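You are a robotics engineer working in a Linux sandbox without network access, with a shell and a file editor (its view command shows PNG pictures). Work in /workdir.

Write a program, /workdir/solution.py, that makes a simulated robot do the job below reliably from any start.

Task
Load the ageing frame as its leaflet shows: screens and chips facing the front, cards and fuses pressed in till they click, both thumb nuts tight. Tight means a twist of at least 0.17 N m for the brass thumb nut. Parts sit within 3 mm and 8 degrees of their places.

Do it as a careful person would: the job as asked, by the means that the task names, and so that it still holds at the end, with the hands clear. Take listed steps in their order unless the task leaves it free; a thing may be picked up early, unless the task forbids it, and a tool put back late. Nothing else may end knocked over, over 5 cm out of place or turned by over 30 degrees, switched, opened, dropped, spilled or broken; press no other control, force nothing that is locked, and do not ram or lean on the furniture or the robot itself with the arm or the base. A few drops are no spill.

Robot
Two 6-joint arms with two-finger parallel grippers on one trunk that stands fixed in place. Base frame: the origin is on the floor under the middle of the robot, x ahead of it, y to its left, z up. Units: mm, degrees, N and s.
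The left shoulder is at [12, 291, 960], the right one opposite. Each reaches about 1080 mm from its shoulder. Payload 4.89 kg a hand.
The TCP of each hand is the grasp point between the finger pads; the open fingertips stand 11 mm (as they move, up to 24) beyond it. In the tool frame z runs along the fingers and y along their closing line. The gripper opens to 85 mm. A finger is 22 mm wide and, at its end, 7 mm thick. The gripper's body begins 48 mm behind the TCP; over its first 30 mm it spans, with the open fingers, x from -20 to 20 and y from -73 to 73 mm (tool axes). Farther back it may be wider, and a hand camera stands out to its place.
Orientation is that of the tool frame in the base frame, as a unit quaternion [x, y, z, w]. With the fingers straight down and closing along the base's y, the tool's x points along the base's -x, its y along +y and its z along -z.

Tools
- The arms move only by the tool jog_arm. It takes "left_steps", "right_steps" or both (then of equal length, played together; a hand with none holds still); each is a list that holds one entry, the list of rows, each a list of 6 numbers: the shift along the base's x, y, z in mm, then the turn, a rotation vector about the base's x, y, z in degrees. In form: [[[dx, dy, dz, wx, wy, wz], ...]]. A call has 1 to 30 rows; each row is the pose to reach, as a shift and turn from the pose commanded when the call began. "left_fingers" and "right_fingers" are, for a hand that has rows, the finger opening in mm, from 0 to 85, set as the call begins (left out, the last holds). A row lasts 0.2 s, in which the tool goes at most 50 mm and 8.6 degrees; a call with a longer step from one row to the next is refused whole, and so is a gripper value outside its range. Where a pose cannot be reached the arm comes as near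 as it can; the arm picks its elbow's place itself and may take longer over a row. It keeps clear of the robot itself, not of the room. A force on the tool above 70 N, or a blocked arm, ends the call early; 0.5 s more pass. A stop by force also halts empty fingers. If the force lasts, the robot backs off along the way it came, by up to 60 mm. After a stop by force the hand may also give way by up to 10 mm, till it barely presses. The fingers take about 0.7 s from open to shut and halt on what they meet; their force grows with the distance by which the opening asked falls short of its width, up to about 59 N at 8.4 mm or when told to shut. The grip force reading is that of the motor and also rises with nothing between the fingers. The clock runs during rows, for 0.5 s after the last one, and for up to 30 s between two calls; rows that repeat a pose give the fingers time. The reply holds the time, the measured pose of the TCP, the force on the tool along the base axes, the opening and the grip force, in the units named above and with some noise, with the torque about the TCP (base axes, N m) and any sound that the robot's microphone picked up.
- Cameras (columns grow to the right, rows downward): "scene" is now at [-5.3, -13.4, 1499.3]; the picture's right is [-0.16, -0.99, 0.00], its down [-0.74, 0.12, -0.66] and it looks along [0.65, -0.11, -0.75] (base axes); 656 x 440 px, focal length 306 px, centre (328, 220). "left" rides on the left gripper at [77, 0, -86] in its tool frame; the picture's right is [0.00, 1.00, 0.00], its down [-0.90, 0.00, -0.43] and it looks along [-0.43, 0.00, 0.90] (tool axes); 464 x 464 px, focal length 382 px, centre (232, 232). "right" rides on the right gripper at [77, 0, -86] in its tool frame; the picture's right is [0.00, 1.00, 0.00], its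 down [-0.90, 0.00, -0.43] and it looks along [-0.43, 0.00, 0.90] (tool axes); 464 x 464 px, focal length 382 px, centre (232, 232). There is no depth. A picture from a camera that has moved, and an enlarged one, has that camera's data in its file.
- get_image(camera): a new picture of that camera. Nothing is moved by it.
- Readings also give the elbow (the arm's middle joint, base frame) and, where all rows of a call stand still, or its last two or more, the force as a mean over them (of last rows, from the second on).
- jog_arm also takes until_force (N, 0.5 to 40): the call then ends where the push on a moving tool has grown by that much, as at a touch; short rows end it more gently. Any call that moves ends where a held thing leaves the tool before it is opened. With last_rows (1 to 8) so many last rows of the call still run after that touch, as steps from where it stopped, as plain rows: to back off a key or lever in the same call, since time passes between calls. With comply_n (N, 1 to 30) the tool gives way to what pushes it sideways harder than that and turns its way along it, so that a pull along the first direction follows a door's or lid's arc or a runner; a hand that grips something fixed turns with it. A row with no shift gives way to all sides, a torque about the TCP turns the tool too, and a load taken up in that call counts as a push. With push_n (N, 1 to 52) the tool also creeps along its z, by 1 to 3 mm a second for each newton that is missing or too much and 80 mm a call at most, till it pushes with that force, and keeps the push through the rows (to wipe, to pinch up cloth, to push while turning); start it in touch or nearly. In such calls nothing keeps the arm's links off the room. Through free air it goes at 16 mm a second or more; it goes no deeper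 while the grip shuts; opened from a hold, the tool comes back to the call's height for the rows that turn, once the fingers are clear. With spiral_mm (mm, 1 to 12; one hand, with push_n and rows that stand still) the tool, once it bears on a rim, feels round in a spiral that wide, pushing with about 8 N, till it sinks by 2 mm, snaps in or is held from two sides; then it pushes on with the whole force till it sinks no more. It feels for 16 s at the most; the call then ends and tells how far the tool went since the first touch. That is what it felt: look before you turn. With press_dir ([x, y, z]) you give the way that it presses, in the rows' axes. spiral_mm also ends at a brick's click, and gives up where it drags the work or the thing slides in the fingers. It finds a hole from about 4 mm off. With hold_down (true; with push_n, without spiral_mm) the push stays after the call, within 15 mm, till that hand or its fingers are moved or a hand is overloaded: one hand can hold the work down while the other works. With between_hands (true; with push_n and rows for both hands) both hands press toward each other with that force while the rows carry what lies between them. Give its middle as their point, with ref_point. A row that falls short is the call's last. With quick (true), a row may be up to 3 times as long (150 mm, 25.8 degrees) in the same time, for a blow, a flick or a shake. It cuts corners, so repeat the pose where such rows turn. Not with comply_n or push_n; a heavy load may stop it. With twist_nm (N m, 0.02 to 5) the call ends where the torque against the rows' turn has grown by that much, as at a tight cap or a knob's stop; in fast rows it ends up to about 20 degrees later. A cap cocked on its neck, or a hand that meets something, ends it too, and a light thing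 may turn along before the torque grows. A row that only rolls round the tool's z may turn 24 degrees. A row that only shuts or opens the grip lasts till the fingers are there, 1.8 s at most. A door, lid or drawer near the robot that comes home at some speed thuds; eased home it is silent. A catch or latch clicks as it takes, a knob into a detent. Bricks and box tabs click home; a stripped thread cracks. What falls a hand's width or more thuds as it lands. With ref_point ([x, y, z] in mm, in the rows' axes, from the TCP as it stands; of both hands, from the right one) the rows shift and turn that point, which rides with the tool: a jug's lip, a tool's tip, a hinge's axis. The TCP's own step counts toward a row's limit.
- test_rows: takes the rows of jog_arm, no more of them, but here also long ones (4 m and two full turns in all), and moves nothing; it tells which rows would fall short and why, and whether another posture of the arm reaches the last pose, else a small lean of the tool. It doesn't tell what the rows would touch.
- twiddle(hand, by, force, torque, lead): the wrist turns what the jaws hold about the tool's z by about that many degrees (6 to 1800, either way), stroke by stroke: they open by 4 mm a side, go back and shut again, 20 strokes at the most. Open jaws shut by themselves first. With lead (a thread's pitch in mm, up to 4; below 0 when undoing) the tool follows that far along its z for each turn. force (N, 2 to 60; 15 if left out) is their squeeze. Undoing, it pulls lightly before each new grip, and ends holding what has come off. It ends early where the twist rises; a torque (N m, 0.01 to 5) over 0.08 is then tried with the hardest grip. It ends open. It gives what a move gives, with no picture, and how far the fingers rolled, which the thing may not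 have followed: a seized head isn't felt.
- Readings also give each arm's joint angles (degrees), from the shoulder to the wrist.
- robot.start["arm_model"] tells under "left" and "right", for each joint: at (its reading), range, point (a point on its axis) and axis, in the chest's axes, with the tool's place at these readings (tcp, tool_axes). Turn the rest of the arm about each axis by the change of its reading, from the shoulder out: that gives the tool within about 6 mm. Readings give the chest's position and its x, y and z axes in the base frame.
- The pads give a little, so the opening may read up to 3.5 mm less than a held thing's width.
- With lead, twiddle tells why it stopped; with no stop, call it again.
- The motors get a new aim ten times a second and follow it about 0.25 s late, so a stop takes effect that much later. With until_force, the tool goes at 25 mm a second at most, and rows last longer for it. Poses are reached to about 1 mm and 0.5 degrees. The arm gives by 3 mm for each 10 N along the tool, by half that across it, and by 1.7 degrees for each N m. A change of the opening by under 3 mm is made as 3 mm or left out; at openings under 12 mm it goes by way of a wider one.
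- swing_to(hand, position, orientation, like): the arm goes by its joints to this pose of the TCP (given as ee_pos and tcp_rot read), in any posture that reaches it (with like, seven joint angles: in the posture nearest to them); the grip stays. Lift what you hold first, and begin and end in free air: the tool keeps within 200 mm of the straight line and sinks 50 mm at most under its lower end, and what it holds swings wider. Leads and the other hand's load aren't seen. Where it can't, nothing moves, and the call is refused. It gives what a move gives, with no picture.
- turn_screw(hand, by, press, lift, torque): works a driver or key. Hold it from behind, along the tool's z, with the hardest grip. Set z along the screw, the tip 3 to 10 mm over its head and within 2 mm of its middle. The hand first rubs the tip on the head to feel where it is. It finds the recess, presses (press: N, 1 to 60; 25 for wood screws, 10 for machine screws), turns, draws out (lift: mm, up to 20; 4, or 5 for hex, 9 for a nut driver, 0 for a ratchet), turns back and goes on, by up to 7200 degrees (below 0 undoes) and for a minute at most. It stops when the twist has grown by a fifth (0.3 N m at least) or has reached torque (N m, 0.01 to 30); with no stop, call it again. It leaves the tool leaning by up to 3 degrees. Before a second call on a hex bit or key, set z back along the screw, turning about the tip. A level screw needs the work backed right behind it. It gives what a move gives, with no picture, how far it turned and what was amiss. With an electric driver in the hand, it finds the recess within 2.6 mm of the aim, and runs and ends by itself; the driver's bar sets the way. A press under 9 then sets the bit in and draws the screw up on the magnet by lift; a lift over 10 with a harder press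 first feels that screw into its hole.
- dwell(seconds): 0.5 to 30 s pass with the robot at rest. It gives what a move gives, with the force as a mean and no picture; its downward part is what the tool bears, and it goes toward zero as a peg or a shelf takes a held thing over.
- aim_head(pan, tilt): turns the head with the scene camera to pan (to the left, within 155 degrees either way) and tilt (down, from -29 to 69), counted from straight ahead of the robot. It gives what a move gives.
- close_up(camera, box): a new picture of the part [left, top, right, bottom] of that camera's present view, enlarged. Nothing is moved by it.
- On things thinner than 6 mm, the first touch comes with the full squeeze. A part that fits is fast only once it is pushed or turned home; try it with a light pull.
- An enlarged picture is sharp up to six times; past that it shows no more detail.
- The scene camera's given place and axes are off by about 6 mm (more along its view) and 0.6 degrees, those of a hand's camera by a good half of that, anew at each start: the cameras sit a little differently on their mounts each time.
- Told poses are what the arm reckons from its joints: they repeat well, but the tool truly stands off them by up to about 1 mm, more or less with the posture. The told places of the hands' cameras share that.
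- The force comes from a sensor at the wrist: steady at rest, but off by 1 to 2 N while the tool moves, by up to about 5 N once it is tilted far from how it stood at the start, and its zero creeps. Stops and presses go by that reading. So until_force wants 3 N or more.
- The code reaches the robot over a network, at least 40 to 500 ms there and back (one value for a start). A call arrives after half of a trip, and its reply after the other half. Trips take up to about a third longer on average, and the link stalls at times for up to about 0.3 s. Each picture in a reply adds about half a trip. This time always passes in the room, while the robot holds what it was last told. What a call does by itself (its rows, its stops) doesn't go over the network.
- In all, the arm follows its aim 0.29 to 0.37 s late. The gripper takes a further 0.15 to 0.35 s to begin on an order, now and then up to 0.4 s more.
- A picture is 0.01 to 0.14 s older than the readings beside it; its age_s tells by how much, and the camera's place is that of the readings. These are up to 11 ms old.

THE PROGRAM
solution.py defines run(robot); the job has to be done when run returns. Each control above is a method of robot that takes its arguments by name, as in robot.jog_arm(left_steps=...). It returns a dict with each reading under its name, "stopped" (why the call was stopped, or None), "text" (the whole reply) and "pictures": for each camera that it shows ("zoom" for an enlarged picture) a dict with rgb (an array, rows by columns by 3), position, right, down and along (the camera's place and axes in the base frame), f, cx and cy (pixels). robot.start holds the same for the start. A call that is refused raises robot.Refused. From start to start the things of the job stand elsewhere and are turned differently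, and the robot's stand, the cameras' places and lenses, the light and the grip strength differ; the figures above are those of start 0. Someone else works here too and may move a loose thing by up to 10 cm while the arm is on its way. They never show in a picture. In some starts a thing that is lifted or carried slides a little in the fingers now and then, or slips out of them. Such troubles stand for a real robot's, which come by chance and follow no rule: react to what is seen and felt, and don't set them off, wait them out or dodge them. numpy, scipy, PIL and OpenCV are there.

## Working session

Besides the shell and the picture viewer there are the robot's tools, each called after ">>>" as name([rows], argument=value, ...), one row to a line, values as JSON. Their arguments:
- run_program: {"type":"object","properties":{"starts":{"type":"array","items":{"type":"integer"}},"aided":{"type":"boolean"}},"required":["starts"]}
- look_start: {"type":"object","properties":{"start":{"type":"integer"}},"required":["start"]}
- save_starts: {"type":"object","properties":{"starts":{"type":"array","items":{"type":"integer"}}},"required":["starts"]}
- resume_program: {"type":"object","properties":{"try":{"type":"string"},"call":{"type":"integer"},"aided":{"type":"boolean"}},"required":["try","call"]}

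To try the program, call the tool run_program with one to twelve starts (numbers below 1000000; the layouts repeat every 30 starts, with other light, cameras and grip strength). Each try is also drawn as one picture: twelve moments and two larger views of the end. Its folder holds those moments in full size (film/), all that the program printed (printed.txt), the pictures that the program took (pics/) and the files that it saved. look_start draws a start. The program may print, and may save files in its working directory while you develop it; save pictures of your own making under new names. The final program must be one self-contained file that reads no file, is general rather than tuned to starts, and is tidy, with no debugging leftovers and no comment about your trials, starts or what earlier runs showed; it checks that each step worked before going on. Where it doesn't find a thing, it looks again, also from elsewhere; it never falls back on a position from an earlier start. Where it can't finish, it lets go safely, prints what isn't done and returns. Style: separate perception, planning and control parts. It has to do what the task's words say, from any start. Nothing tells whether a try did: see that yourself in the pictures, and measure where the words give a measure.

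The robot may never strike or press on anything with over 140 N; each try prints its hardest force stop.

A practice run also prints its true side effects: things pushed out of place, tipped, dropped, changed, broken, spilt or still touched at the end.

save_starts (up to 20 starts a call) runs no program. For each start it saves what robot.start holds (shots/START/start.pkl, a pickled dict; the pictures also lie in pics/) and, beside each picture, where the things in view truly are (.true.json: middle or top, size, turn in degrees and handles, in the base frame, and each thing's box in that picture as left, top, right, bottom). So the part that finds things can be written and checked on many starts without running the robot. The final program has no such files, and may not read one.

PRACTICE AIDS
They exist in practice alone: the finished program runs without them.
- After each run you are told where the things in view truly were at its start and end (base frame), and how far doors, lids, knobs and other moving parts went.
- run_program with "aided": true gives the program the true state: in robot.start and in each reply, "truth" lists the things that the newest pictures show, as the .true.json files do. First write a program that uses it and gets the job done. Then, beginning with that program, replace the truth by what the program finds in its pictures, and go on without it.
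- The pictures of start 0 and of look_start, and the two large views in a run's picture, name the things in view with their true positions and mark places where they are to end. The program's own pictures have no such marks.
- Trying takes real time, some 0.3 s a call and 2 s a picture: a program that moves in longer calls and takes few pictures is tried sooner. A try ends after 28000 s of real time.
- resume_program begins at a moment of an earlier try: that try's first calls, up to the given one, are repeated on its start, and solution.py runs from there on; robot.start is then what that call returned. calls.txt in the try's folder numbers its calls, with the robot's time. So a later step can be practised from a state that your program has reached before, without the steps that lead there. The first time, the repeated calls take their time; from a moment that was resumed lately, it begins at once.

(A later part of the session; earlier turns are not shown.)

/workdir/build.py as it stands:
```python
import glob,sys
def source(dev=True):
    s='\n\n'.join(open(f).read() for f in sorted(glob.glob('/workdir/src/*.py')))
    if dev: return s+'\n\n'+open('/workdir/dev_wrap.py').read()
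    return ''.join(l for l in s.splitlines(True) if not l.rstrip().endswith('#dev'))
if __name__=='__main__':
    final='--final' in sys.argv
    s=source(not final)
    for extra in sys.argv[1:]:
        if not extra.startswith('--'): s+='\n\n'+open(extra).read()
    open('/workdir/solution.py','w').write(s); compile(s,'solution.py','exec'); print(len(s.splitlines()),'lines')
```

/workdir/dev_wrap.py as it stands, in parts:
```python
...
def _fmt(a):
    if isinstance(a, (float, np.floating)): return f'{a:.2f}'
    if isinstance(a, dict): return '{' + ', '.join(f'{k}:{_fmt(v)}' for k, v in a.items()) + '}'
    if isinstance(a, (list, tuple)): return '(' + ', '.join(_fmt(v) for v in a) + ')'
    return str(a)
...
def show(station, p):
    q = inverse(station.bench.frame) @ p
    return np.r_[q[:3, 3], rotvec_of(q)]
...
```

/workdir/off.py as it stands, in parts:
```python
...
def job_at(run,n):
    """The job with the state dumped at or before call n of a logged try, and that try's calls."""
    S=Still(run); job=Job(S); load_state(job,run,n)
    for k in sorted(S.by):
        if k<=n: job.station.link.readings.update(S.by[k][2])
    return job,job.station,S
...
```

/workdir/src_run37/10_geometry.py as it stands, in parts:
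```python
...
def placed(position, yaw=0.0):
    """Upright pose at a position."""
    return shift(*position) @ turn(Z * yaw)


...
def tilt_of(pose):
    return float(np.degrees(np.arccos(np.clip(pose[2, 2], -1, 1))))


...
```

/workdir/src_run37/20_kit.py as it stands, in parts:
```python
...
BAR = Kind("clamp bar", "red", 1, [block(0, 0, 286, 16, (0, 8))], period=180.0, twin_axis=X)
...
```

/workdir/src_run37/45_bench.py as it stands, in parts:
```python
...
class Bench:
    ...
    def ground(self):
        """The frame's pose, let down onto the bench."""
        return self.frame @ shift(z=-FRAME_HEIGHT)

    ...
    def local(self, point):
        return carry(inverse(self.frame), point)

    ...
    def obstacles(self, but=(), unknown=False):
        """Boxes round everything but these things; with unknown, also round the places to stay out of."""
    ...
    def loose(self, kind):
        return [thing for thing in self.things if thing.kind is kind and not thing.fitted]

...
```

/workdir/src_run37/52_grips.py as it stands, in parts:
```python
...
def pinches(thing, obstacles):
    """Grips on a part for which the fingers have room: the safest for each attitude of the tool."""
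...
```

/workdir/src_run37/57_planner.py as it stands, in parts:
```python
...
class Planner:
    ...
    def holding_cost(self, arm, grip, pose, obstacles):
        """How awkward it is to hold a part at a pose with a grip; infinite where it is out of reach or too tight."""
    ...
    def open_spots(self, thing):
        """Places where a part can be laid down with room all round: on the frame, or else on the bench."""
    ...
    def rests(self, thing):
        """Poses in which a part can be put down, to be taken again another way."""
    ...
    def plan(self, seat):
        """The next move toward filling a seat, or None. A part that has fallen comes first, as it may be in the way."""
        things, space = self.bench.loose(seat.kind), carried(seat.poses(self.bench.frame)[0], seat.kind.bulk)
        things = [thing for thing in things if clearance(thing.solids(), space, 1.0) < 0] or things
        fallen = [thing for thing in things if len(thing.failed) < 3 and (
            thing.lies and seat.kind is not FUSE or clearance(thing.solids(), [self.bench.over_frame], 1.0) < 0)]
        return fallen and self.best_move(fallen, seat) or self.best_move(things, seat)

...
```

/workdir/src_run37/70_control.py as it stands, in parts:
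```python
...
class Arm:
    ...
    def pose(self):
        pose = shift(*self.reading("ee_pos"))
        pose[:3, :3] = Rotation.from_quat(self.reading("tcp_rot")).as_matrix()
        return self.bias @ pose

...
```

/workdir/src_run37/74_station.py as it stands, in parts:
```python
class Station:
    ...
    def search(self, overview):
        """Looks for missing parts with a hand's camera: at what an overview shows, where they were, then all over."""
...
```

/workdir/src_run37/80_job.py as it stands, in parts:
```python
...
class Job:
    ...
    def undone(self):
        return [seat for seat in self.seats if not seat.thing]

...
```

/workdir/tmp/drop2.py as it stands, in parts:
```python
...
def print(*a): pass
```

```bash
cd /workdir; grep -h MISHAP runs/02[589]_*/log.txt runs/031_*/log.txt runs/037_*/log.txt | sed 's/.*MISHAP //; s/[0-9] //' | sort | uniq -c | sort -rn | head -30; cat > tmp/t51.py <<'E'
exec(open('/workdir/off.py').read()); DEV['echo']=False
import re,time,sys
run=sys.argv[1] if len(sys.argv)>1 else '37:134'
r,s=run.split(':')
n=[int(re.match(r'\[(\d+)',l).group(1)) for l in open(f'runs/{int(r):03d}_start{s}/log.txt') if 'MOVE clamp bar' in l][0]
job,st,S=job_at(run,n)
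seat=[x for x in job.seats if x.kind is BAR][0]; bar=st.bench.loose(BAR)[0]
print([x.name for x in job.undone()][:2], st.bench.local(bar.middle).round(), st.bench.local(st.bench.leaflet[:3,3]).round())
for u,v,y in eval(sys.argv[2]):
    bar.pose=st.bench.ground@placed((u,v,0),y); bar.cramped=False; bar.doubtful=False; bar.failed=[]
    t=time.time(); m=st.planner.plan(seat)
    print((u,v,y),'NONE' if m is None else ('seat' if m.seat else ('rest',show(st,m.target).round()), m.arm.side, _fmt(getattr(m.grip,'label','pinch')), round(m.cost,1), 'makeshift'*m.makeshift),'cramped'*bar.cramped,f'{time.time()-t:.1f}s')
E
python3 tmp/t51.py 37:134 "[(0,v,y) for y in (0,2) for v in (130,128,127,126,125,124,123,122,120)]"
```

```text
     21 display it didn't go in
      6 fuse the grip doesn't suit
      6 clamp bar it doesn't lie as it was last seen
      5 thumb nut it slipped out of the fingers
      5 fuse it didn't go in
      5 display it doesn't lie as it was last seen
      4 thumb nut the fingers didn't get hold of it
      4 driver card it doesn't lie as it was last seen
      3 thumb nut it doesn't lie as it was last seen
      3 driver card the grip doesn't suit
      3 cradle it slipped out of the fingers
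      3 cradle it didn't go in
      2 fuse it doesn't sit right
      2 display it slipped out of the fingers
      2 cradle the fingers didn't get hold of it
      2 clamp bar the grip doesn't suit
      1 thumb nut it isn't there any more
      1 fuse it isn't there any more
      1 driver card it slipped out of the fingers
      1 display it doesn't sit right
      1 cradle the grip doesn't suit
['clamp bar', 'thumb nut 1'] [ -7. 157. -24.] [-46. 235. -28.]
(0, 130, 0) ('seat', 'right', '((0, 0, 1), 0, 0, 5, , )', np.float64(0.3), '')  0.1s
(0, 128, 0) ('seat', 'right', '((0, 0, 1), 0, 0, 5, , )', np.float64(1.5), '')  0.1s
(0, 127, 0) ('seat', 'right', '((0, 0, 1), 0, 0, 5, , )', np.float64(2.5), '')  0.1s
(0, 126, 0) NONE cramped 11.1s
(0, 125, 0) NONE cramped 12.6s
(0, 124, 0) NONE cramped 11.2s
(0, 123, 0) NONE cramped 7.5s
(0, 122, 0) NONE cramped 10.2s
(0, 120, 0) NONE cramped 7.0s
(0, 130, 2) ('seat', 'right', '((0, 0, 1), 0, 0, 5, , )', np.float64(0.3), '')  0.0s
(0, 128, 2) ('seat', 'right', '((0, 0, 1), 0, 0, 5, , )', np.float64(2.2), '')  0.0s
(0, 127, 2) ('seat', 'right', '((30, 0, 1), 0, 0, 5, , )', np.float64(3.6), '')  0.0s
(0, 126, 2) ('seat', 'right', '((60, 0, 1), 0, 0, 5, , )', np.float64(5.0), '')  0.0s
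(0, 125, 2) NONE cramped 6.9s
(0, 124, 2) NONE cramped 8.8s
(0, 123, 2) NONE cramped 6.0s
(0, 122, 2) NONE cramped 8.5s
(0, 120, 2) NONE cramped 6.8s
```

```bash
cd /workdir; cat src/74_station.py | grep -v "#dev"
```

```text
class Station:
    """The robot at the bench: it takes its hands about, and keeps what is known of the bench up to date."""

    def __init__(self, robot):
        self.link = Link(robot)
        self.arms = [Arm(self.link, side) for side in ("right", "left")]
        self.scene = Camera(self.link, "scene", self.arms)
        self.cameras = {arm: Camera(self.link, arm.side, self.arms, arm) for arm in self.arms}
        self.bench = self.planner = None

    def travel(self, arm, pose, opening=None, load=(), but=(), stride=45.0):
        """Takes a hand to a pose, over whatever is in the way; a load is carried low. Tells whether it arrived."""
        carrying = hand_solids(arm.width) + list(load) + ([] if opening is None else hand_solids(opening))
        obstacles = self.bench.obstacles(but, unknown=True) if self.bench else []
        route = find_route(arm.chain, arm.pose, pose, carrying, obstacles, BENCH_HEIGHT + (0 if load else 70))
        if route is None:
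            return False
        up, across, down = paced(route[0], 20.0), paced(route[1], stride), paced(route[2], 20.0)
        if opening and clearance(carried(arm.pose, hand_solids(opening)), obstacles) < 10 and opening > arm.width + 3:
            return arm.follow(up) and arm.follow(across + across[-1:] + down, opening)
        return arm.follow(up + up[-1:] + across + across[-1:] + down, opening)

    def park(self, arms):
        for arm in arms:
            pose = shift(380, np.copysign(400, arm.chain.points[0, 1]), 1100) @ FINGERS_DOWN
            if length(step_between(arm.pose, pose)) > 10 and not self.travel(arm, pose):
                arm.move(raised(arm.pose, 80), 15)
                self.travel(arm, pose)

    def call_up(self, arm):
        """Makes an arm ready for work, with the other one out of its way."""
        self.park([other for other in self.arms if other is not arm])
        if self.cameras[arm].mount is None:
            fit = self.calibrate(arm, self.socket_views(arm), (1, 1, 0.7, 0.15))
            arm.bias = self.bench.frame @ inverse(fit.pose)

    def socket_views(self, arm):
        """Pictures of the frame's sockets from several sides."""
        camera, frame, views = self.cameras[arm], self.bench.frame, []
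        for x, spin, least_lean, distance in ((-70, 0, 0, 200), (80, 0, 0, 200), (6, 90, 0, 250), (6, 180, 25, 210),
                                              (-70, 180, 0, 200), (80, 180, 0, 200)):
            for lean in range(least_lean, 41, 10):
                pose = viewpoint(arm.chain, camera.seat, carry(frame, (x, 43, 0)), yaw_of(frame) + spin, lean, distance)
                if arm.chain.solve(pose) is not None and self.travel(arm, pose, WIDE_OPEN):
                    views.append(camera.look())
                    break
        return views

    def calibrate(self, arm, views, frame_spread):
        """Finds the place of an arm's camera, and the frame as that arm reckons."""
        hiding = carried(self.bench.frame, STUDS) + [solid for thing in self.bench.things for solid in thing.solids()]
        fit, self.cameras[arm].mount = calibrate_on_frame(views, self.bench.frame, frame_spread, (4, 0.5), hiding)
        return fit

    def feel_top(self, arm, spot):
        """Height of a surface, by a light touch with the shut fingers; None if it isn't near where it was seen."""
        tool = spot @ FINGERS_DOWN @ shift(z=-tip_reach(0))
        if not self.travel(arm, raised(tool, 40), 0):
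            return None
        arm.set_fingers(0)
        touched = arm.feel(raised(tool, 6), 4, 4.0) or arm.feel(raised(tool, -4), 4, 1.0)
        if touched:
            arm.press(6)
        off = arm.pose[2, 3] - tool[2, 3]
        arm.move(raised(arm.pose, 30), 8)
        return spot[2, 3] + off if touched and abs(off) < 2.5 else None

    def set_up(self):
        """Finds the frame. Where that fails, the head turns to look again."""
        pan, tilt = self.link.readings["head pan, tilt"]
        for aside in (0, 10, -25, 35, -60):
            self.park(self.arms)
            if aside:
                self.scene.aim(pan + aside, tilt)
            if self.locate_frame():
                return
        raise Trouble("the frame wasn't found")

    def locate_frame(self):
        """Finds the frame, first with the scene camera and then with a hand's, and calibrates both on it."""
        arm, view = self.arms[0], self.scene.look()
        ahead = view.on_plane(view.centre, BENCH_HEIGHT + FRAME_HEIGHT)
        frame, _ = find_frame([view], ahead, 399, range(-90, 91, 3), 3.0)
        view = self.scene.look(carry(frame, FRAME_BODY), 1.25)
        rough, score = find_frame([view], frame[:3, 3], 24, yaw_of(frame) + np.arange(-4, 4.1), 1.5)
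        if score < 0.5:
            return False
        self.bench = bench = Bench(rough)
        self.planner = Planner(bench, self.arms)
        self.cameras[arm].mount = None
        views = self.socket_views(arm)
        if len(views) < 2:
            return False
        bench.frame, _ = find_frame(views, rough[:3, 3], 39, yaw_of(rough) + np.arange(-2, 2.1), 1.5)
        fit = self.calibrate(arm, views, (10, 10, 3, 1.5))
        if fit.support < 0.6:
            return False
        bench.frame = fit.pose
        top = self.feel_top(arm, bench.frame @ shift(0, -45))
        if top is not None:
            bench.frame = raised(bench.frame, top - bench.frame[2, 3])
            bench.frame = self.calibrate(arm, views, (3, 3, 0.05, 1.0)).pose
        apart = (bench.frame - rough)[:3, 3] @ view.told[:3, :3]
        _, self.scene.mount = calibrate_on_frame([view], bench.frame, (0.01,) * 4, (6, 0.6),
                                                 carried(bench.frame, STUDS), apart)
        return True

    def survey(self):
        """Finds the loose parts anew with the scene camera, and those that it misses with a hand's."""
        self.park(self.arms)
        bench = self.bench
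        view = self.scene.look(carry(bench.ground, bench.AREA), tiles=2)
        if bench.leaflet is None:
            bench.leaflet = find_leaflet(view, bench)
        bench.update(view, [kind for kind in KINDS if kind is not FUSE])
        if bench.fuse_rack is None:
            self.locate_fuse_rack(view)
        bench.update(view, [FUSE])
        self.search(view)
        bench.surveyed = True

    def locate_fuse_rack(self, view):
        """Looks closely at the places where the scene camera shows something like the fuses' rack."""
        bench = self.bench
        for rough in fuse_rack_candidates(view, bench):
            views = []
            for spins in ((0, 180), (90, -90)):
                camera = self.look_at(rough[:3, 3], 230, spins)
                if camera:
                    views.append(camera.look())
            fit, holders = refine_fuse_rack(views, rough, bench.obstacles())
            if fit.support + 0.1 * holders > 1.0:
                bench.fuse_rack = fit.pose
                return

    def look_at(self, point, distance, spins=(0, 90, -90, 180)):
        """Brings a hand's camera to bear on a point, and gives that camera, or None."""
        seats = {arm: camera.seat for arm, camera in self.cameras.items()}
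        for arm, pose in self.planner.lookouts(point, distance, spins, seats):
            self.call_up(arm)
            if self.travel(arm, pose, WIDE_OPEN):
                return self.cameras[arm]
        return None

    def search(self, overview):
        """Looks for missing parts with a hand's camera: at what an overview shows, where they were, then all over."""
        bench = self.bench
        self.follow_up(overview)
        while bench.lost:
            thing = bench.lost.pop()
            if thing.kind in bench.missing():
                bench.things.append(thing)
                self.study(thing)
        spots = list(carry(bench.ground, box((-260, -20, 220), (-110, 110), [0])))
        if bench.last_loss is not None:
            spots.append(np.r_[bench.last_loss[:2], bench.height])
            spots.sort(key=lambda spot: length(spot - bench.last_loss))
        for spins, spot in itertools.product(((0, 90, -90, 180), (180, -90, 90)), spots):
            if not bench.missing():
                break
            camera = self.look_at(spot, 380, spins)
            if camera:
                view = camera.look(tiles=2)
                bench.update(view, bench.missing())
                self.follow_up(view)

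    def follow_up(self, view):
        """Studies the parts that have just turned up, and then any patch of a missing part's colour."""
        bench = self.bench
        near = bench.frame[:3, 3] if bench.last_loss is None else bench.last_loss
        for thing in [thing for thing in bench.things if thing.doubtful and thing.kind is not FUSE]:
            self.study(thing)
        for kind in bench.missing():
            for spot in sorted(traces(view, kind, bench), key=lambda spot: length(spot - near))[:3]:
                thing = Thing(kind, shift(*spot - kind.centre))
                if kind in bench.missing() and not bench.is_decoy(thing):
                    bench.things.append(thing)
                    self.study(thing)

    def study(self, thing):
        """Looks at a part from several sides till its pose is beyond doubt, whichever way it lies."""
        bench, kind = self.bench, thing.kind
        views, fit = [], Fit(None, thing.pose)
        for spins in ((0, 180), (90, -90), (180, 0), (-90, 90)):
            pose = fit.pose if fit.support > 0.45 else thing.pose
            spot, reach = carry(pose, kind.centre), kind.span + 35
            camera = self.look_at(spot, 380 if kind is BAR else 215, spins)
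            if camera is None:
                continue
            views.append(camera.look(surroundings(Thing(kind, pose), 20) if fit.support > 0.8
                                     else spot + reach * np.r_[np.eye(3), -np.eye(3)]))
            if len(views) > 1:
                fit = any_pose(views, kind, pose, bench.obstacles([thing]), bench.of_colour(kind.cue, thing))
            enough = 0.8 if len(views) > 2 else 0.88 if kind is DISPLAY else 0.95
            nothing_there = len(views) == 3 and not fit.count
            if fit.support > enough or nothing_there:
                break
        if fit.support > 0.7:
            thing.pose, thing.views, thing.doubtful = bench.settled(kind, fit.pose, thing), views, False
        else:
            bench.dismiss(thing)

    def inspect(self, camera, thing):
        """Takes a close picture of a part and corrects its pose by it. Tells whether it lies as was thought."""
        bench, kind = self.bench, thing.kind
        view = camera.look(surroundings(thing, 16))
        hiding = bench.obstacles([thing])
        fit = resting_pose([view], kind, thing.pose, hiding)
        if fit.support < 0.45 and fit.count > 20:
            bench.lose(thing)
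            bench.update(camera.look(tiles=2))
            return False
        if thing.views:
            together = resting_pose([view] + thing.views, kind, thing.pose, hiding)
            moved = length(carry(fit.pose, kind.middle) - thing.middle)
            thing.doubtful = together.support < 0.75 * fit.support or moved > 3
            fit = together
        else:
            thing.doubtful = fit.support < (0.65 if kind in (BAR, DISPLAY) else 0.87)
        if thing.doubtful:
            thing.views = []
        else:
            thing.pose = bench.settled(kind, fit.pose, thing)
            bench.note_holder(thing)
        return not thing.doubtful

    def check_seat(self, camera, thing):
        """Fits a part, in a new close picture, near the pose where it should sit."""
        return seated_pose(camera.look(surroundings(thing, 16)), thing.kind, thing.pose, self.bench.obstacles([thing]))

    def review(self, seats):
        """Looks the filled seats over, closely where there is a doubt. Empties those whose part is out of place."""
        bench = self.bench
        self.park(self.arms)
        overview = self.scene.look(bench.over_frame, 1.1)
        for seat, thing in [(seat, seat.thing) for seat in seats if seat.thing]:
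            fit = seated_pose(overview, thing.kind, thing.pose, bench.obstacles([thing]))
            for spins in ((0, 180), (90, -90), (180, 0)):
                if fit.support > 0.45 and sits_at(thing.pose, fit.pose):
                    break
                camera = self.look_at(thing.middle, 220, spins)
                if camera:
                    fit = self.check_seat(camera, thing)
            if fit.count > 20 and not (fit.support > 0.45 and sits_at(thing.pose, fit.pose)):
                print(f"{seat.name}: it is out of place")
                seat.thing = None
                bench.lose(thing)
```

```bash
cd /workdir; for f in $(grep -l "MISHAP clamp bar" runs/0[23]*/log.txt); do echo "== $f"; grep -n "MOVE clamp bar\|MISHAP clamp\|inspect clamp\|study clamp" $f | head -7 | cut -c1-190 | sed 's/  */ /g'; done 2>/dev/null | head -90
```

```text
== runs/028_start65/log.txt
445:[265 548s] MOVE clamp bar seat right ((0, 0, 1), 0, 0, 5, , ) 0.26 from [ 19.07 177.27 -27.89 -0. 0.04 6.1 ]
447:[267 552s] inspect clamp bar 0 [ 17.87 177.71 -27.88 -0. 0.05 6.09] moved [-0.54 1.16 0.01 0. 0. -0.01] 0.88 108.00
448:[267 552s] MISHAP clamp bar it doesn't lie as it was last seen
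453:[271 559s] study clamp bar 2 [ 19.65 177.63 -29.4 -1.36 -0.06 6.05] 1.00 236.00 (([-2.4 -0.1 1.2], 0, 1, (740.00, 748.00)))
454:[271 559s] MOVE clamp bar seat right ((0, 0, 1), 0, 0, 5, , ) 0.37 from [ 19.65 177.63 -27.78 -1.36 -0.06 6.05]
456:[273 567s] inspect clamp bar 2 [ 18.06 177.46 -27.77 -1.36 -0.06 6.11] moved [-1.24 1. 0.01 0. 0. 0.06] 0.92 108.00
458:[273 567s] MISHAP clamp bar the grip doesn't suit
== runs/028_start75/log.txt
493:[294 694s] MOVE clamp bar seat right ((0, 0, 1), 180, 0, 5, , ) 0.32 from [ 26.5 174.59 -27.96 0.02 0.02 176.91]
495:[296 697s] inspect clamp bar 0 [ 26.35 175.72 -27.96 0.02 0.02 176.97] moved [0.69 0.9 0. 0. 0. 0.06] 0.84 106.00
496:[296 697s] MISHAP clamp bar it doesn't lie as it was last seen
501:[300 705s] study clamp bar 2 [ 25.71 175.54 -27.36 -0.02 2.2 176.91] 1.00 235.00 (([-1.4 0.4 -0.8], 0, 1, (740.00, 748.00)))
502:[300 705s] MOVE clamp bar seat right ((0, 0, 1), 180, 0, 5, , ) 0.44 from [ 25.71 175.54 -27.36 -0.02 2.2 176.91]
504:[302 714s] inspect clamp bar 2 [ 25.86 175.6 -27.36 -0.02 2.2 176.96] moved [ 0.15 -0.07 0.01 0. -0. 0.05] 0.79 108.00
506:[302 714s] MISHAP clamp bar the grip doesn't suit
== runs/030_start100/log.txt
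759:[470 1125s] MOVE clamp bar seat right ((0, 0, 1), 0, 0, 5, , ) 0.30 from [ 1.4 171.85 -28. 0. -0. 3.34]
761:[472 1128s] inspect clamp bar 0 [ 1.19 171.16 -28. -0. 0. 3.28] moved [-0.63 -0.33 0. 0. 0. -0.06] 1.00 108.00
781:[486 1152s] MISHAP clamp bar it slipped out of the fingers
788:[495 1169s] study clamp bar 2 [ 1.91 170.63 -27.53 -0.33 0.07 3.73] 1.00 236.00 (([-0.9 0.8 0.1], 0, 0, (740.00, 748.00)))
789:[495 1169s] MOVE clamp bar seat right ((0, 0, 1), 0, 0, 5, , ) 0.29 from [ 1.91 170.66 -28. 0. -0. 3.73]
791:[497 1174s] inspect clamp bar 2 [ 1.24 170.45 -28. -0. 0. 3.71] moved [-0.62 0.33 0. 0. 0. -0.02] 1.00 108.00
== runs/030_start101/log.txt
720:[426 1103s] MOVE clamp bar seat right ((0, 0, 1), 180, 0, 5, , ) 0.29 from [ -5.22 147.3 -28. -0. -0. 169.23]
722:[428 1107s] inspect clamp bar 0 [ -6.35 147.44 -27.99 0. 0. 169.26] moved [-0.7 0.9 0.01 0. 0. 0.03] 0.79 110.00
740:[441 1131s] MISHAP clamp bar it slipped out of the fingers
747:[450 1148s] study clamp bar 2 [ -6. 145.44 -28.22 -0.09 -0.16 169.7 ] 1.00 238.00 (([-1. -0.6 0.8], 0, 0, (740.00, 748.00)))
748:[450 1148s] MOVE clamp bar seat right ((0, 0, 1), 180, 0, 5, , ) 0.29 from [ -6. 145.43 -28. 0. 0. 169.7 ]
750:[452 1154s] inspect clamp bar 2 [ -5.65 145.23 -27.99 -0.01 0. 169.72] moved [ 0.11 -0.4 0.01 -0. -0. 0.02] 0.78 110.00
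== runs/030_start91/log.txt
716:[442 1128s] MOVE clamp bar seat right ((0, 0, 1), 0, 0, 5, , ) 2.14 from [ 1.21 127.57 -28. 0. 0. -0.62]
718:[444 1132s] inspect clamp bar 0 [ 0.2 128.47 -28. -0. -0. -0.68] moved [-0.08 1.35 0. -0. -0. -0.06] 1.00 108.00
734:[456 1157s] MISHAP clamp bar it slipped out of the fingers
741:[465 1176s] study clamp bar 2 [ 1.01 128.52 -29.11 2.42 0.14 -0.47] 1.00 199.00 (([-0.2 0.1 1.2], 0, 2, (740.00, 748.00)))
742:[465 1176s] MOVE clamp bar seat right ((0, 0, 1), 0, 0, 5, , ) 1.31 from [ 1.02 128.35 -28. -0. -0. -0.47]
744:[467 1182s] inspect clamp bar 2 [ -0.04 128.37 -28. -0. -0. -0.47] moved [-0.73 0.76 0. -0. -0. -0. ] 1.00 108.00
== runs/030_start92/log.txt
1202:[938 2138s] MOVE clamp bar seat right ((0, 0, 1), 0, 0, 5, , ) 0.28 from [ 10.67 136.93 -28. -0. 0. 3.76]
1204:[940 2142s] inspect clamp bar 0 [ 9.49 137.14 -28. -0. 0. 3.68] moved [-0.68 0.99 0. 0. 0. -0.08] 1.00 108.00
1224:[954 2169s] MISHAP clamp bar it slipped out of the fingers
1233:[968 2190s] study clamp bar 2 [-4.46 81.36 -1.72 -1.78 -0.16 -0.19] 0.96 177.00 (([10.8 -0. 1.9], 0, 2, (768.00, 776.00)))
1242:[982 2223s] study clamp bar 2 [-8.31 81.42 -2.37 -2.87 0. -0.15] 0.94 121.00 (([14.6 -0.2 2.5], 0, 3, (768.00, 776.00)))
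1246:[984 2229s] study clamp bar 3 [-7.46 81.41 -2.5 -4.12 -0.01 -0.14] 0.90 192.00 (([13.8 -0.4 2.7], 0, 4, (768.00, 776.00)))
== runs/030_start93/log.txt
916:[563 1576s] MOVE clamp bar seat right ((0, 0, 1), 0, 0, 5, , ) 0.29 from [-41.61 166.39 -28. 0. 0. 3.77]
918:[565 1580s] inspect clamp bar 0 [-40.77 167.02 -28. -0. -0. 3.79] moved [ 1.04 -0.15 0. -0. -0. 0.02] 1.00 106.00
934:[577 1605s] MISHAP clamp bar it slipped out of the fingers
942:[586 1624s] study clamp bar 2 [ -3.69 110.93 -27.05 -1.25 74.09 -162.12] 0.88 169.00 (([ 8.6 -0.2 0.3], 0, 49, (740.00, 748.00)))
947:[588 1632s] study clamp bar 3 [-12.71 107.34 -28.32 -2.79 -0.22 1.88] 0.93 298.00 (([ 0.5 -0. 0.2], 0, 3, (740.00, 748.00)))
955:[597 1664s] study clamp bar 2 [-12.53 107.38 -28.67 -4. -0.13 1.9 ] 0.99 162.00 (([ 0.3 -0.2 0.5], 0, 4, (740.00, 748.00)))
== runs/030_start94/log.txt
575:[349 893s] MOVE clamp bar seat right ((0, 0, 1), 0, 0, 5, , ) 0.30 from [ 12.32 166.5 -28. -0. 0. -0.31]
577:[351 896s] inspect clamp bar 0 [ 10.92 166.88 -28. 0. 0. -0.32] moved [-0.72 1.27 0. 0. 0. -0.01] 1.00 104.00
585:[356 908s] MISHAP clamp bar the fingers didn't get hold of it
592:[361 918s] study clamp bar 2 [ 7.76 143.06 -27.81 0.14 7.61 179.13] 0.76 232.00 ()
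597:[363 926s] study clamp bar 3 [-55.71 143.69 -27.56 -5.4 0.1 -0.72] 0.92 298.00 (([ 0.5 0.9 -0.3], 0, 5, (740.00, 748.00)))
598:[363 926s] MOVE clamp bar seat right ((60, 0, 1), 0, 0, 5, , ) 4.29 from [-55.7 144.06 -28. 0. 0. -0.72]
600:[365 938s] inspect clamp bar 3 [-55.71 144.46 -28. 0. -0. -0.7 ] moved [ 0.27 0.29 0. -0. -0. 0.02] 1.00 79.00
== runs/030_start96/log.txt
655:[401 918s] MOVE clamp bar seat right ((0, 0, 1), 0, 0, 5, , ) 0.30 from [-14.5 138.34 -28. -0. -0. 2.98]
657:[403 921s] inspect clamp bar 0 [-15.8 138.83 -28. -0. 0. 2.92] moved [-0.57 1.26 0. 0. 0. -0.06] 0.97 108.00
673:[415 941s] MISHAP clamp bar it slipped out of the fingers
680:[424 958s] study clamp bar 2 [-14.23 139.55 -28.58 1.16 0.1 2.57] 1.00 236.00 (([-1.5 0.1 0.7], 0, 1, (740.00, 748.00)))
681:[424 958s] MOVE clamp bar seat right ((0, 0, 1), 0, 0, 5, , ) 0.31 from [-14.22 139.47 -28. -0. -0. 2.57]
683:[426 962s] inspect clamp bar 2 [-14.81 139.54 -27.99 -0. -0. 2.57] moved [-0.37 0.47 0.01 -0. -0. -0. ] 0.98 110.00
== runs/030_start98/log.txt
827:[518 1356s] MOVE clamp bar seat right ((0, 0, 1), 0, 0, 5, , ) 0.87 from [ -2.22 129.64 -28. 0. -0. 3.22]
829:[520 1359s] inspect clamp bar 0 [ -3.08 130.76 -27.99 -0. -0. 3.37] moved [ 0.18 1.4 0.01 -0. -0. 0.15] 1.00 106.00
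847:[533 1383s] MISHAP clamp bar it slipped out of the fingers
854:[542 1402s] study clamp bar 2 [ -2.7 131.08 -28.27 1.72 0.14 3.5 ] 1.00 236.00 (([ 0.2 -0.6 0.3], 0, 2, (740.00, 748.00)))
855:[542 1402s] MOVE clamp bar seat right ((0, 0, 1), 0, 0, 5, , ) 0.32 from [ -2.69 130.96 -28. -0. 0. 3.5 ]
857:[544 1407s] inspect clamp bar 2 [ -3.1 130.8 -27.99 -0. -0. 3.51] moved [-0.4 0.18 0.01 -0. -0. 0.01] 1.00 108.00
== runs/033_start123/log.txt
1124:[694 1815s] MOVE clamp bar seat right ((0, 0, 1), 0, 0, 5, , ) 0.29 from [-39.92 166.98 -28. -0. 0. 3.84]
1126:[696 1820s] inspect clamp bar 0 [-41.25 166.42 -28. 0. 0.01 3.79] moved [-1.33 0.54 0. 0.01 0.01 -0.05] 0.92 106.00
1144:[709 1846s] MISHAP clamp bar it slipped out of the fingers
1151:[718 1866s] study clamp bar 2 [-40.41 167.17 -29.43 -1.26 -0.07 3.61] 1.00 191.00 (([ 0.3 -0.5 1.4], 0, 1, (740.00, 748.00)))
1152:[718 1866s] MOVE clamp bar seat right ((0, 0, 1), 0, 0, 5, , ) 0.29 from [-40.42 167.26 -28. 0. 0. 3.61]
1154:[720 1871s] inspect clamp bar 2 [-41.16 167.65 -28. -0. 0. 3.65] moved [-0.25 0.8 0. 0. 0. 0.05] 0.93 106.00
== runs/033_start126/log.txt
778:[479 1091s] MOVE clamp bar seat right ((0, 0, 1), 0, 0, 5, , ) 0.30 from [-14.88 137.96 -28. 0. -0. 2.89]
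780:[481 1094s] inspect clamp bar 0 [-15.62 138.45 -27.99 -0. -0. 2.97] moved [-0.18 0.87 0.01 -0. -0. 0.08] 0.87 106.00
796:[493 1116s] MISHAP clamp bar it slipped out of the fingers
803:[502 1134s] study clamp bar 2 [-15.24 140.17 -28.17 3.46 0.02 2.8 ] 1.00 251.00 (([ 0.8 -1. 0.4], 0, 3, (740.00, 748.00)))
804:[502 1134s] MOVE clamp bar seat right ((0, 0, 1), 0, 0, 5, , ) 0.30 from [-15.24 139.92 -28. 0. 0. 2.8 ]
806:[504 1138s] inspect clamp bar 2 [-15.45 140.01 -27.99 -0. -0. 2.82] moved [-0.08 0.21 0.01 -0. -0. 0.02] 0.93 106.00
== runs/033_start128/log.txt
619:[364 868s] MOVE clamp bar seat right ((0, 0, 1), 0, 0, 5, , ) 0.90 from [ -3.2 129.64 -28. 0. -0. 3.28]
621:[366 872s] inspect clamp bar 0 [ -2.64 130.66 -27.99 0. -0. 3.19] moved [ 1.12 0.33 0.01 -0. -0. -0.09] 1.00 108.00
```

```bash
cd /workdir; cat > tmp/t52.py <<'E'
import re,glob,numpy as np
# big moves of loose parts between the plan and the next plan for the same seat
for f in sorted(glob.glob('/workdir/runs/02[1-9]*/log.txt')+glob.glob('/workdir/runs/03[17]*/log.txt')):
    if '/026_' in f or '/027_' in f: continue
    L=open(f).read().split('\n'); last=None; mis=None
    for l in L:
        m=re.search(r'MOVE (.*?) (seat|\(rest).* from \[(.*?)\]',l)
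        if m:
            p=np.array(m.group(3).split(),float)
            if mis and last and last[0]==m.group(1) and 'slipped' not in mis and 'go in' not in mis and np.linalg.norm(p[:2]-last[1][:2])>8 and np.linalg.norm(p[:2]-last[1][:2])<105:
                print(f.split('/')[-2],m.group(1),last[1].round()[[0,1,5]],'->',p.round()[[0,1,5]],mis[-30:])
            last=(m.group(1),p); mis=None
        elif 'MISHAP' in l: mis=l
E
python3 tmp/t52.py
```

```text
021_start8 fuse 4 [ 280.  -97. -108.] -> [ 307.  -50. -102.]  fingers didn't get hold of it
024_start11 fuse 3 [178. -94. 129.] -> [ 204. -164.  -94.]  fingers didn't get hold of it
025_start11 thumb nut 2 [ -34. -157.   44.] -> [-121. -159.   45.]  nut 2 it isn't there any more
025_start4 fuse 4 [ 101.   23. -180.] -> [122.  56. -30.] fuse 4 it isn't there any more
028_start75 display 2 [-238. -102.   -0.] -> [-238.  -68.   -0.] oesn't lie as it was last seen
028_start76 thumb nut 2 [  18. -136.   45.] -> [ 111. -167.   47.] oesn't lie as it was last seen
028_start76 display 1 [-240. -136.    0.] -> [-240. -102.   -0.] oesn't lie as it was last seen
031_start106 thumb nut 1 [  84. -160.   46.] -> [  18. -136.   45.]  fingers didn't get hold of it
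037_start135 thumb nut 2 [  10. -154.   45.] -> [  80. -154.   45.]  fingers didn't get hold of it
037_start140 thumb nut 1 [  90. -162.   45.] -> [  13. -169.   45.] oesn't lie as it was last seen
```

```bash
cd /workdir; cat > tmp/t53.py <<'E'
exec(open('/workdir/tmp/t51.py').read().split("for u,v,y")[0])
bar.pose=st.bench.ground@placed((0,125.5,0),0)
P=st.planner; ob=P.obstacles(bar)
ps=pinches(bar,ob); print(len(ps))
for p in ps[:6]: print(round(p.cost,1),p.width,p.opening,p.pose[:3,3].round(1),round(180-tilt_of(p.pose)),P.holding_cost(st.arms[0],p,bar.pose,ob))
print([show(st,r).round()[[0,1,5]] for r in P.rests(bar)])
print([st.bench.local(t.middle).round() for t in st.bench.things if not t.fitted])
print([st.bench.local(s[:3,3]).round() for s in P.open_spots(bar)])
E
python3 tmp/t53.py; cat dev_wrap.py | head -80
```

```text
['clamp bar', 'thumb nut 1'] [ -7. 157. -24.] [-46. 235. -28.]
22
0.7 16.000000000000227 21.000000000000227 [125.1   0.   25.8] 0 inf
0.7 16.000000000000227 21.000000000000227 [125.1   0.   25.8] 0 inf
1.7 16.000000000000227 21.000000000000227 [121.7  -0.   26. ] 10 inf
1.7 16.000000000000227 21.000000000000227 [121.7  -0.   26. ] 10 inf
1.7 16.000000000000227 21.000000000000227 [129.4  -0.   26. ] 10 inf
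1.7 16.000000000000227 21.000000000000227 [129.4  -0.   26. ] 10 inf
[array([  0., 145.,   0.]), array([  0., 145., 180.])]
[array([  0., 126., -24.]), array([  90., -151.,  -19.]), array([ 141., -133.,  -19.]), array([-243.,  191.,  -21.]), array([-238.,  144.,  -21.]), array([-256.,   24.,  -21.]), array([-234.,   73.,  -21.]), array([-266.,  -38.,   30.]), array([-266.,  -72.,   30.]), array([-266., -105.,   30.]), array([-266., -139.,   30.])]
[array([ 60., -45.,   0.]), array([  0., -45.,   0.]), array([ 60., 145., -28.])]
import pickle, time, os, sys, traceback
np.set_printoptions(precision=2, suppress=True, linewidth=200)
DEV = {'n': 0, 't': 0.0, 'file': None, 'echo': False}
def _fmt(a):
    if isinstance(a, (float, np.floating)): return f'{a:.2f}'
    if isinstance(a, dict): return '{' + ', '.join(f'{k}:{_fmt(v)}' for k, v in a.items()) + '}'
    if isinstance(a, (list, tuple)): return '(' + ', '.join(_fmt(v) for v in a) + ')'
    return str(a)
def log(*a):
    line = f"[{DEV['n']} {DEV['t']:.0f}s] " + ' '.join(_fmt(x) for x in a)
    if DEV['echo']: print(line)
    elif DEV['file']: DEV['file'].write(line + '\n'); DEV['file'].flush()
def _bare(r):
    r = dict(r); r['pictures'] = {k: {a: b for a, b in p.items() if a != 'rgb'} for k, p in (r.get('pictures') or {}).items()}
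    return r
def show(station, p):
    q = inverse(station.bench.frame) @ p
    return np.r_[q[:3, 3], rotvec_of(q)]
def truth_near(station, thing):
    T = [t for t in station.link.readings.get('truth', []) if length(np.array(t['centre']) - thing.middle) < 32 and thing.kind.name.split()[-1] in t['name']]
    return [(station.bench.local(t['centre']), t['foot_top_z'], t['yaw'], t['tilt']) for t in T]
def truth_off(station, thing):
    k = thing.kind; pts = np.concatenate(k.bulk); mid = carry(thing.pose, (pts.min(0) + pts.max(0)) / 2)
    T = [t for t in station.link.readings.get('truth', []) if k.name.split()[-1] in t['name'] and length(np.array(t['centre']) - mid) < 22]
    return [(((np.array(t['centre']) - mid) @ thing.pose[:3, :3]).round(1), t['tilt'], round(tilt_of(thing.pose)), t['foot_top_z']) for t in T[:1]]
_SKIP = ('time_s', 'left_', 'right_', 'chest', 'head pan')
class Logged:
    def __init__(self, robot, first=0):
        self.robot, self.start, self.Refused = robot, robot.start, robot.Refused
        DEV['n'] = first; DEV['file'] = open('log.txt', 'w'); self.out = open('replies.pkl', 'wb')
        pickle.dump((first, 'start', {}, _bare(robot.start)), self.out)
    def __getattr__(self, name):
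        def call(**kw):
            try: r = getattr(self.robot, name)(**kw)
            except self.Refused as e:
                log('REFUSED', name, e); raise
            DEV['n'] += 1; DEV['t'] = r.get('time_s', DEV['t'])
            pickle.dump((DEV['n'], name, kw, _bare(r)), self.out); self.out.flush()
            words = ' | '.join(l for l in r['text'].splitlines() if l.strip() and not l.startswith(_SKIP) and 'joints allow' not in l).replace('the force on the tool changed by as much as was asked; the commanded pose now lies on the row\'s line, as far along as the tool got', 'touch')
            if name not in ('get_image', 'close_up'):
                side = kw.get('hand') or ('left' if 'left_steps' in kw else 'right')
                opts = {k: v for k, v in kw.items() if not k.endswith('_steps')}
                rows = kw.get(side + '_steps', [[]])[0]
                log('  >', name, side[0], len(rows), opts, np.array(r[side + '_ee_pos']), 'F', np.array(r[side + '_ft_force']), 'M', np.array(r[side + '_moment']), 'w', r[side + '_grip_width'], 'g', r[side + '_gripper_force'], words[:400])
            return r
        return call
def dump_state(job):
    st, b = job.station, job.station.bench
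    if not DEV['file'] or b is None: return
    state = dict(frame=b.frame, rack=b.fuse_rack, leaflet=b.leaflet, holders=[(k.name, p) for k, p in b.holders], surveyed=b.surveyed,
                 things=[(t.kind.name, t.pose, t.fitted, not t.doubtful) for t in b.things],
                 seats=[None if s.thing is None else b.things.index(s.thing) for s in job.seats],
                 cams=[(c.mount, c.seat) for c in [st.scene] + list(st.cameras.values())], bias=[a.bias for a in st.arms])
    with open('states.pkl', 'ab') as f: pickle.dump((DEV['n'], state), f)
def states_of(run):
    import glob
    r, _, s = str(run).partition(':'); out = {}
    with open(glob.glob(f'/workdir/runs/{int(r):03d}_start{s or "*"}')[0] + '/states.pkl', 'rb') as f:
        while True:
            try: n, state = pickle.load(f); out[n] = state
            except EOFError: return out
def load_state(job, run, n):
    states = states_of(run); state = states[max(k for k in states if k <= n)]
    st = job.station; kinds = {k.name: k for k in KINDS}
    b = st.bench = Bench(state['frame']); st.planner = Planner(b, st.arms)
    b.fuse_rack, b.leaflet, b.surveyed = state['rack'], state['leaflet'], state['surveyed']
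    b.holders = [(kinds[k], p) for k, p in state['holders']]
    for k, p, fitted, studied in state['things']:
        t = Thing(kinds[k], p); t.fitted, t.doubtful = fitted, t.lies and not studied; b.things.append(t)
    for s, k in zip(job.seats, state['seats']): s.thing = None if k is None else b.things[k]
    for c, (mount, seat) in zip([st.scene] + list(st.cameras.values()), state['cams']): c.mount, c.seat = mount, seat
    for a, bias in zip(st.arms, state['bias']): a.bias = bias
def resumed(robot, run, n):
    import glob, json
    from PIL import Image
    r, _, s = str(run).partition(':'); folder = glob.glob(f'/workdir/runs/{int(r):03d}_start{s or "*"}')[0]
    first = pickle.load(open(folder + '/replies.pkl', 'rb'))[3]
    start = dict(first)
    with open(folder + '/replies.pkl', 'rb') as f:
        while True:
```

```bash
cd /workdir; grep -l drag src_run*/*.py; grep -h -n "def drag_free" -A26 src_run27/*.py src_run24/*.py | head -40; grep -h -i "drag" runs/02*/log.txt | cut -c1-170 | head -12; sed -n 80,130p dev_wrap.py; cat tmp/res2.py
```

```text
src_run21/57_planner.py
src_run21/74_station.py
src_run21/80_job.py
[251 454s] DRAG right [217.28 -85.17   5.34   0.   180.    -0.  ] [241.28 -85.17   5.34   0.   180.    -0.  ]
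[205 485s] DRAG right [172.81 -76.49   6.32 166.49 -44.61  29.36] [ 148.81 -118.06    6.32  166.49  -44.61   29.36]
[228 574s] DRAG right [ 191.42 -160.45    5.62    0.    180.     -0.  ] [ 191.42 -186.45    5.62    0.    180.     -0.  ]
[250 656s] DRAG right [175.29 -81.75   6.26 170.76 -45.76  14.94] [ 153.29 -119.86    6.26  170.76  -45.76   14.94]
[273 745s] DRAG right [ 191.34 -161.7     4.98   23.49  178.46   -0.  ] [ 184.62 -186.81    4.98   23.49  178.46   -0.  ]
[295 826s] DRAG right [169.87 -89.41   1.72 170.76 -45.76  14.94] [ 152.87 -118.86    1.72  170.76  -45.76   14.94]
[317 913s] DRAG right [ 194.48 -164.22    3.98    0.    180.     -0.  ] [ 194.48 -186.22    3.98    0.    180.     -0.  ]
[288 489s] DRAG right [ 218.57 -148.41    6.28   -0.    180.      0.  ] [ 230.57 -148.41    6.28   -0.    180.      0.  ]
[278 562s] DRAG right [ 220.05  -86.7     6.91 -122.05 -122.05  -10.68] [ 246.05  -86.7     6.91 -122.05 -122.05  -10.68]
[299 622s] DRAG right [ 226.24  -87.16    4.57 -122.05 -122.05  -10.68] [ 244.24  -87.16    4.57 -122.05 -122.05  -10.68]
[322 684s] DRAG right [ 227.22  -87.05    1.72 -122.05 -122.05  -10.68] [ 243.22  -87.05    1.72 -122.05 -122.05  -10.68]
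[345 745s] DRAG right [ 228.18  -86.61    1.72 -122.05 -122.05  -10.68] [ 242.18  -86.61    1.72 -122.05 -122.05  -10.68]
        while True:
            k, _, _, rep = pickle.load(f); start.update(rep)
            if k >= n: break
    start.update({k: v for k, v in robot.start.items() if k not in ('pictures', 'arm_model')})
    start['pictures'] = {k: dict(p, rgb=np.full((440, 656, 3) if k == 'scene' else (464, 464, 3), 128, np.uint8)) for k, p in first['pictures'].items()}
    robot = Logged(robot, n); robot.start = start
    job = Job(robot); load_state(job, run, n)
    return job
Thing.cramped = False
def which(robot, cands):
    import glob
    best = []
    for run, n in cands:
        r, _, s = run.partition(':')
        with open(glob.glob(f'/workdir/runs/{int(r):03d}_start{s}')[0] + '/replies.pkl', 'rb') as f:
            acc = {}
            while True:
                k, _, _, rep = pickle.load(f); acc.update(rep)
                if k == n: break
        key = lambda r: np.array(r['right_ee_pos'] if 'right_ee_pos' in robot.start else list(r['pictures'].values())[0]['position'])
        best.append((length(key(acc) - key(robot.start)), run, n))
    assert min(best)[0] < 2, (best, list(robot.start))
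    return min(best)[1:]

_steps = leaflet_steps
leaflet_steps = lambda: [s for s in _steps() if s.name != 'thumb nut 2']
def run(robot):
    run, n = which(robot, CANDS)
    job = resumed(robot, run, n); st = job.station
    kind = job.undone()[0].kind
    for seat in [s for s in job.undone() if s.kind is kind]:
        try:
            while not seat.thing: job.work_on(seat)
            log('DONE', seat.name, seat.moves)
        except Trouble as t: log('FAILED', seat.name, str(t)); break
    st.park(st.arms)
CANDS = [('33:126', 847), ('33:127', 1002), ('33:123', 1054), ('30:92', 984)]
```

```bash
cd /workdir; sed -n 1,135p src/70_control.py | grep -v "#dev"; cat tmp/drop2.py
```

```text
# ======================================================================================================
# Control
# ======================================================================================================

class Trouble(Exception):
    """Something that the job can't get past."""


class Mishap(Exception):
    """A move went wrong, or doesn't suit any more; the job looks again and plans anew."""


class Link:
    """The robot's controls, with its newest readings. clicked tells that a catch was heard to take, and still holds."""

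    def __init__(self, robot):
        self.robot, self.readings = robot, dict(robot.start)
        self.clicked = False

    def call(self, control, **arguments):
        try:
            reply = getattr(self.robot, control)(**arguments)
        except self.robot.Refused as refusal:
            raise Mishap(f"a call was refused ({refusal})") from refusal
        self.readings.update(reply)
        heard = " ".join(line for line in reply["text"].splitlines() if line.startswith("heard"))
        for sound in re.findall("snap|click|pop", heard):
            self.clicked = sound != "pop"
        return reply


class Arm:
    """One arm. bias corrects its told poses, so that both arms agree on where the frame is."""

    RUN_UP = np.array([3.0, 3.0, 3.0, 1.2, 1.2, 1.2])

    def __init__(self, link, side):
        self.link, self.side = link, side
        self.chain = Chain(link.readings, side)
        self.bias = np.eye(4)
        self.bumps = 0

    def reading(self, name):
        return np.array(self.link.readings[f"{self.side}_{name}"], float)

    @property
    def pose(self):
        pose = shift(*self.reading("ee_pos"))
        pose[:3, :3] = Rotation.from_quat(self.reading("tcp_rot")).as_matrix()
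        return self.bias @ pose

    @property
    def width(self):
        return float(self.reading("grip_width"))

    def solids(self):
        joints = self.reading("joint angles")[self.chain.used]
        return carried(self.pose, hand_solids(self.width)) + self.chain.solids(joints)

    def play(self, poses, opening=None, **options):
        """Runs through poses, one row each, and gives the last reply."""
        if opening is not None:
            options[f"{self.side}_fingers"] = round(float(np.clip(opening, 0, WIDE_OPEN)), 1)
        origin = self.pose
        poses = paced([origin, poses[0]], 48.0, 8.4)[:-1] + poses
        for first in range(0, len(poses), 30):
            part = poses[first:first + 30]
            rows = [step_between(origin, pose).round(3).tolist() for pose in part]
            reply = self.link.call("jog_arm", **{f"{self.side}_steps": [rows]}, **options)
            origin = part[-1]
            if reply["stopped"] or length(step_between(self.pose, origin)) > 20:
                break
        return reply

    def follow(self, poses, opening=None):
        """Runs through poses in free air. Tells whether it arrived."""
        reply = self.play(poses + poses[-1:], opening)
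        self.bumps += bool(reply["stopped"])
        if reply["stopped"] and self.bumps > 3:
            raise Trouble("the arm keeps running into something")
        return not reply["stopped"] and length(step_between(self.pose, poses[-1])) < 5.0

    def move(self, pose, stride, opening=None):
        return self.follow(paced([self.pose, pose], stride), opening)

    def settle(self, pose):
        """Comes to a pose as exactly as it can.

        The arm skips or rounds very short steps, so it takes a run-up; and it stops with some scatter, so that later
        misses are made up for only in part.
        """
        for share in (1, 1 / 2, 1 / 3):
            aim = stepped(self.pose, share * step_between(self.pose, pose))
            self.follow(paced([self.pose, stepped(aim, self.RUN_UP)], 8.0) + [aim])
            miss = step_between(self.pose, pose)
            if length(miss[:2]) < 0.3 and length(miss[3:]) < 0.4:
                break

    def feel(self, pose, force, stride):
        """Moves straight to a pose, but stops at a touch. Tells whether it was stopped."""
        return bool(self.play(paced([self.pose, pose], stride), until_force=force)["stopped"])

    def shove(self, force, travel):
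        """Pushes straight down till the force is reached, on something that may give by so much.

        The arm gives more along the tool than across it, so its aim leans a little the way of the tool.
        """
        along = self.pose[:3, 2]
        way = -Z - 0.5 * along * along[2]
        self.feel(shift(*way / -way[2] * (max(travel, 0) + force / 2 + 4)) @ self.pose, force, force / 16)

    def press(self, force, **options):
        """Pushes straight down with a force. The push stays till ease is called."""
        self.play([self.pose] * 4, push_n=force, press_dir=[0, 0, -1], **options)

    def ease(self):
        """Takes a push back."""
        for _ in range(3):
            if self.reading("ft_force")[2] > 5.0:
                self.press(2)

    def twiddle(self, by, torque, lead):
        return self.link.call("twiddle", hand=self.side, by=by, force=20, torque=torque, lead=lead)

    def set_fingers(self, opening):
        self.play([self.pose], opening)
        return self.width


class Camera:
    """The scene camera, or the one on an arm. mount corrects its told place."""

    def __init__(self, link, name, arms, arm=None):
        self.link, self.name, self.arms, self.arm = link, name, arms, arm
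class Dropped(Exception): pass
def run(robot):
    robot = Logged(robot); job = Job(robot); st = job.station
    rng = np.random.default_rng(int(robot.start['pictures']['scene']['rgb'].astype(int).sum()))
    job.seats = [s for s in job.seats if s.name != 'thumb nut 2']
    todo = {s.name for s in job.seats if rng.random() < .42}
    now = [None]; bring = Trip.bring
    def dropping(trip, pose, height):
        arm = trip.arm
        if now[0] in todo and length(trip.part[:2, 3] - pose[:2, 3]) > 40:
            todo.discard(now[0])
            def cutting(poses, opening=None):
                k = int(rng.integers(1, max(min(len(poses) - 3, 12), 2)))
                arm.play(poses[:k]); arm.play(poses[k:k + 2] + poses[k + 1:k + 2] * 3, arm.width + 9)
                log('DROP', trip.kind.name, k, show(st, trip.part))
                arm.play([raised(arm.pose, 30), raised(arm.pose, 60)]); arm.set_fingers(0); arm.play([raised(arm.pose, -20)])
                raise Dropped
            arm.follow = cutting
            try: bring(trip, pose, height)
            except Dropped: pass
            finally: del arm.follow
            trip.check_hold()
        return bring(trip, pose, height)
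    Trip.bring = dropping
    st.set_up()
    for seat in job.seats:
        now[0] = seat.name
        try:
            while not seat.thing: job.work_on(seat)
            log('DONE', seat.name, seat.moves)
        except Trouble as t: log('FAILED', seat.name, str(t))
        except Exception: log('FAILED', seat.name, traceback.format_exc())
    try: st.review(job.seats)
    except Exception: log('FAILED review', traceback.format_exc())
    log('UNDONE', [s.name for s in job.undone()])
    st.park(st.arms)
import builtins
def print(*a): pass
```

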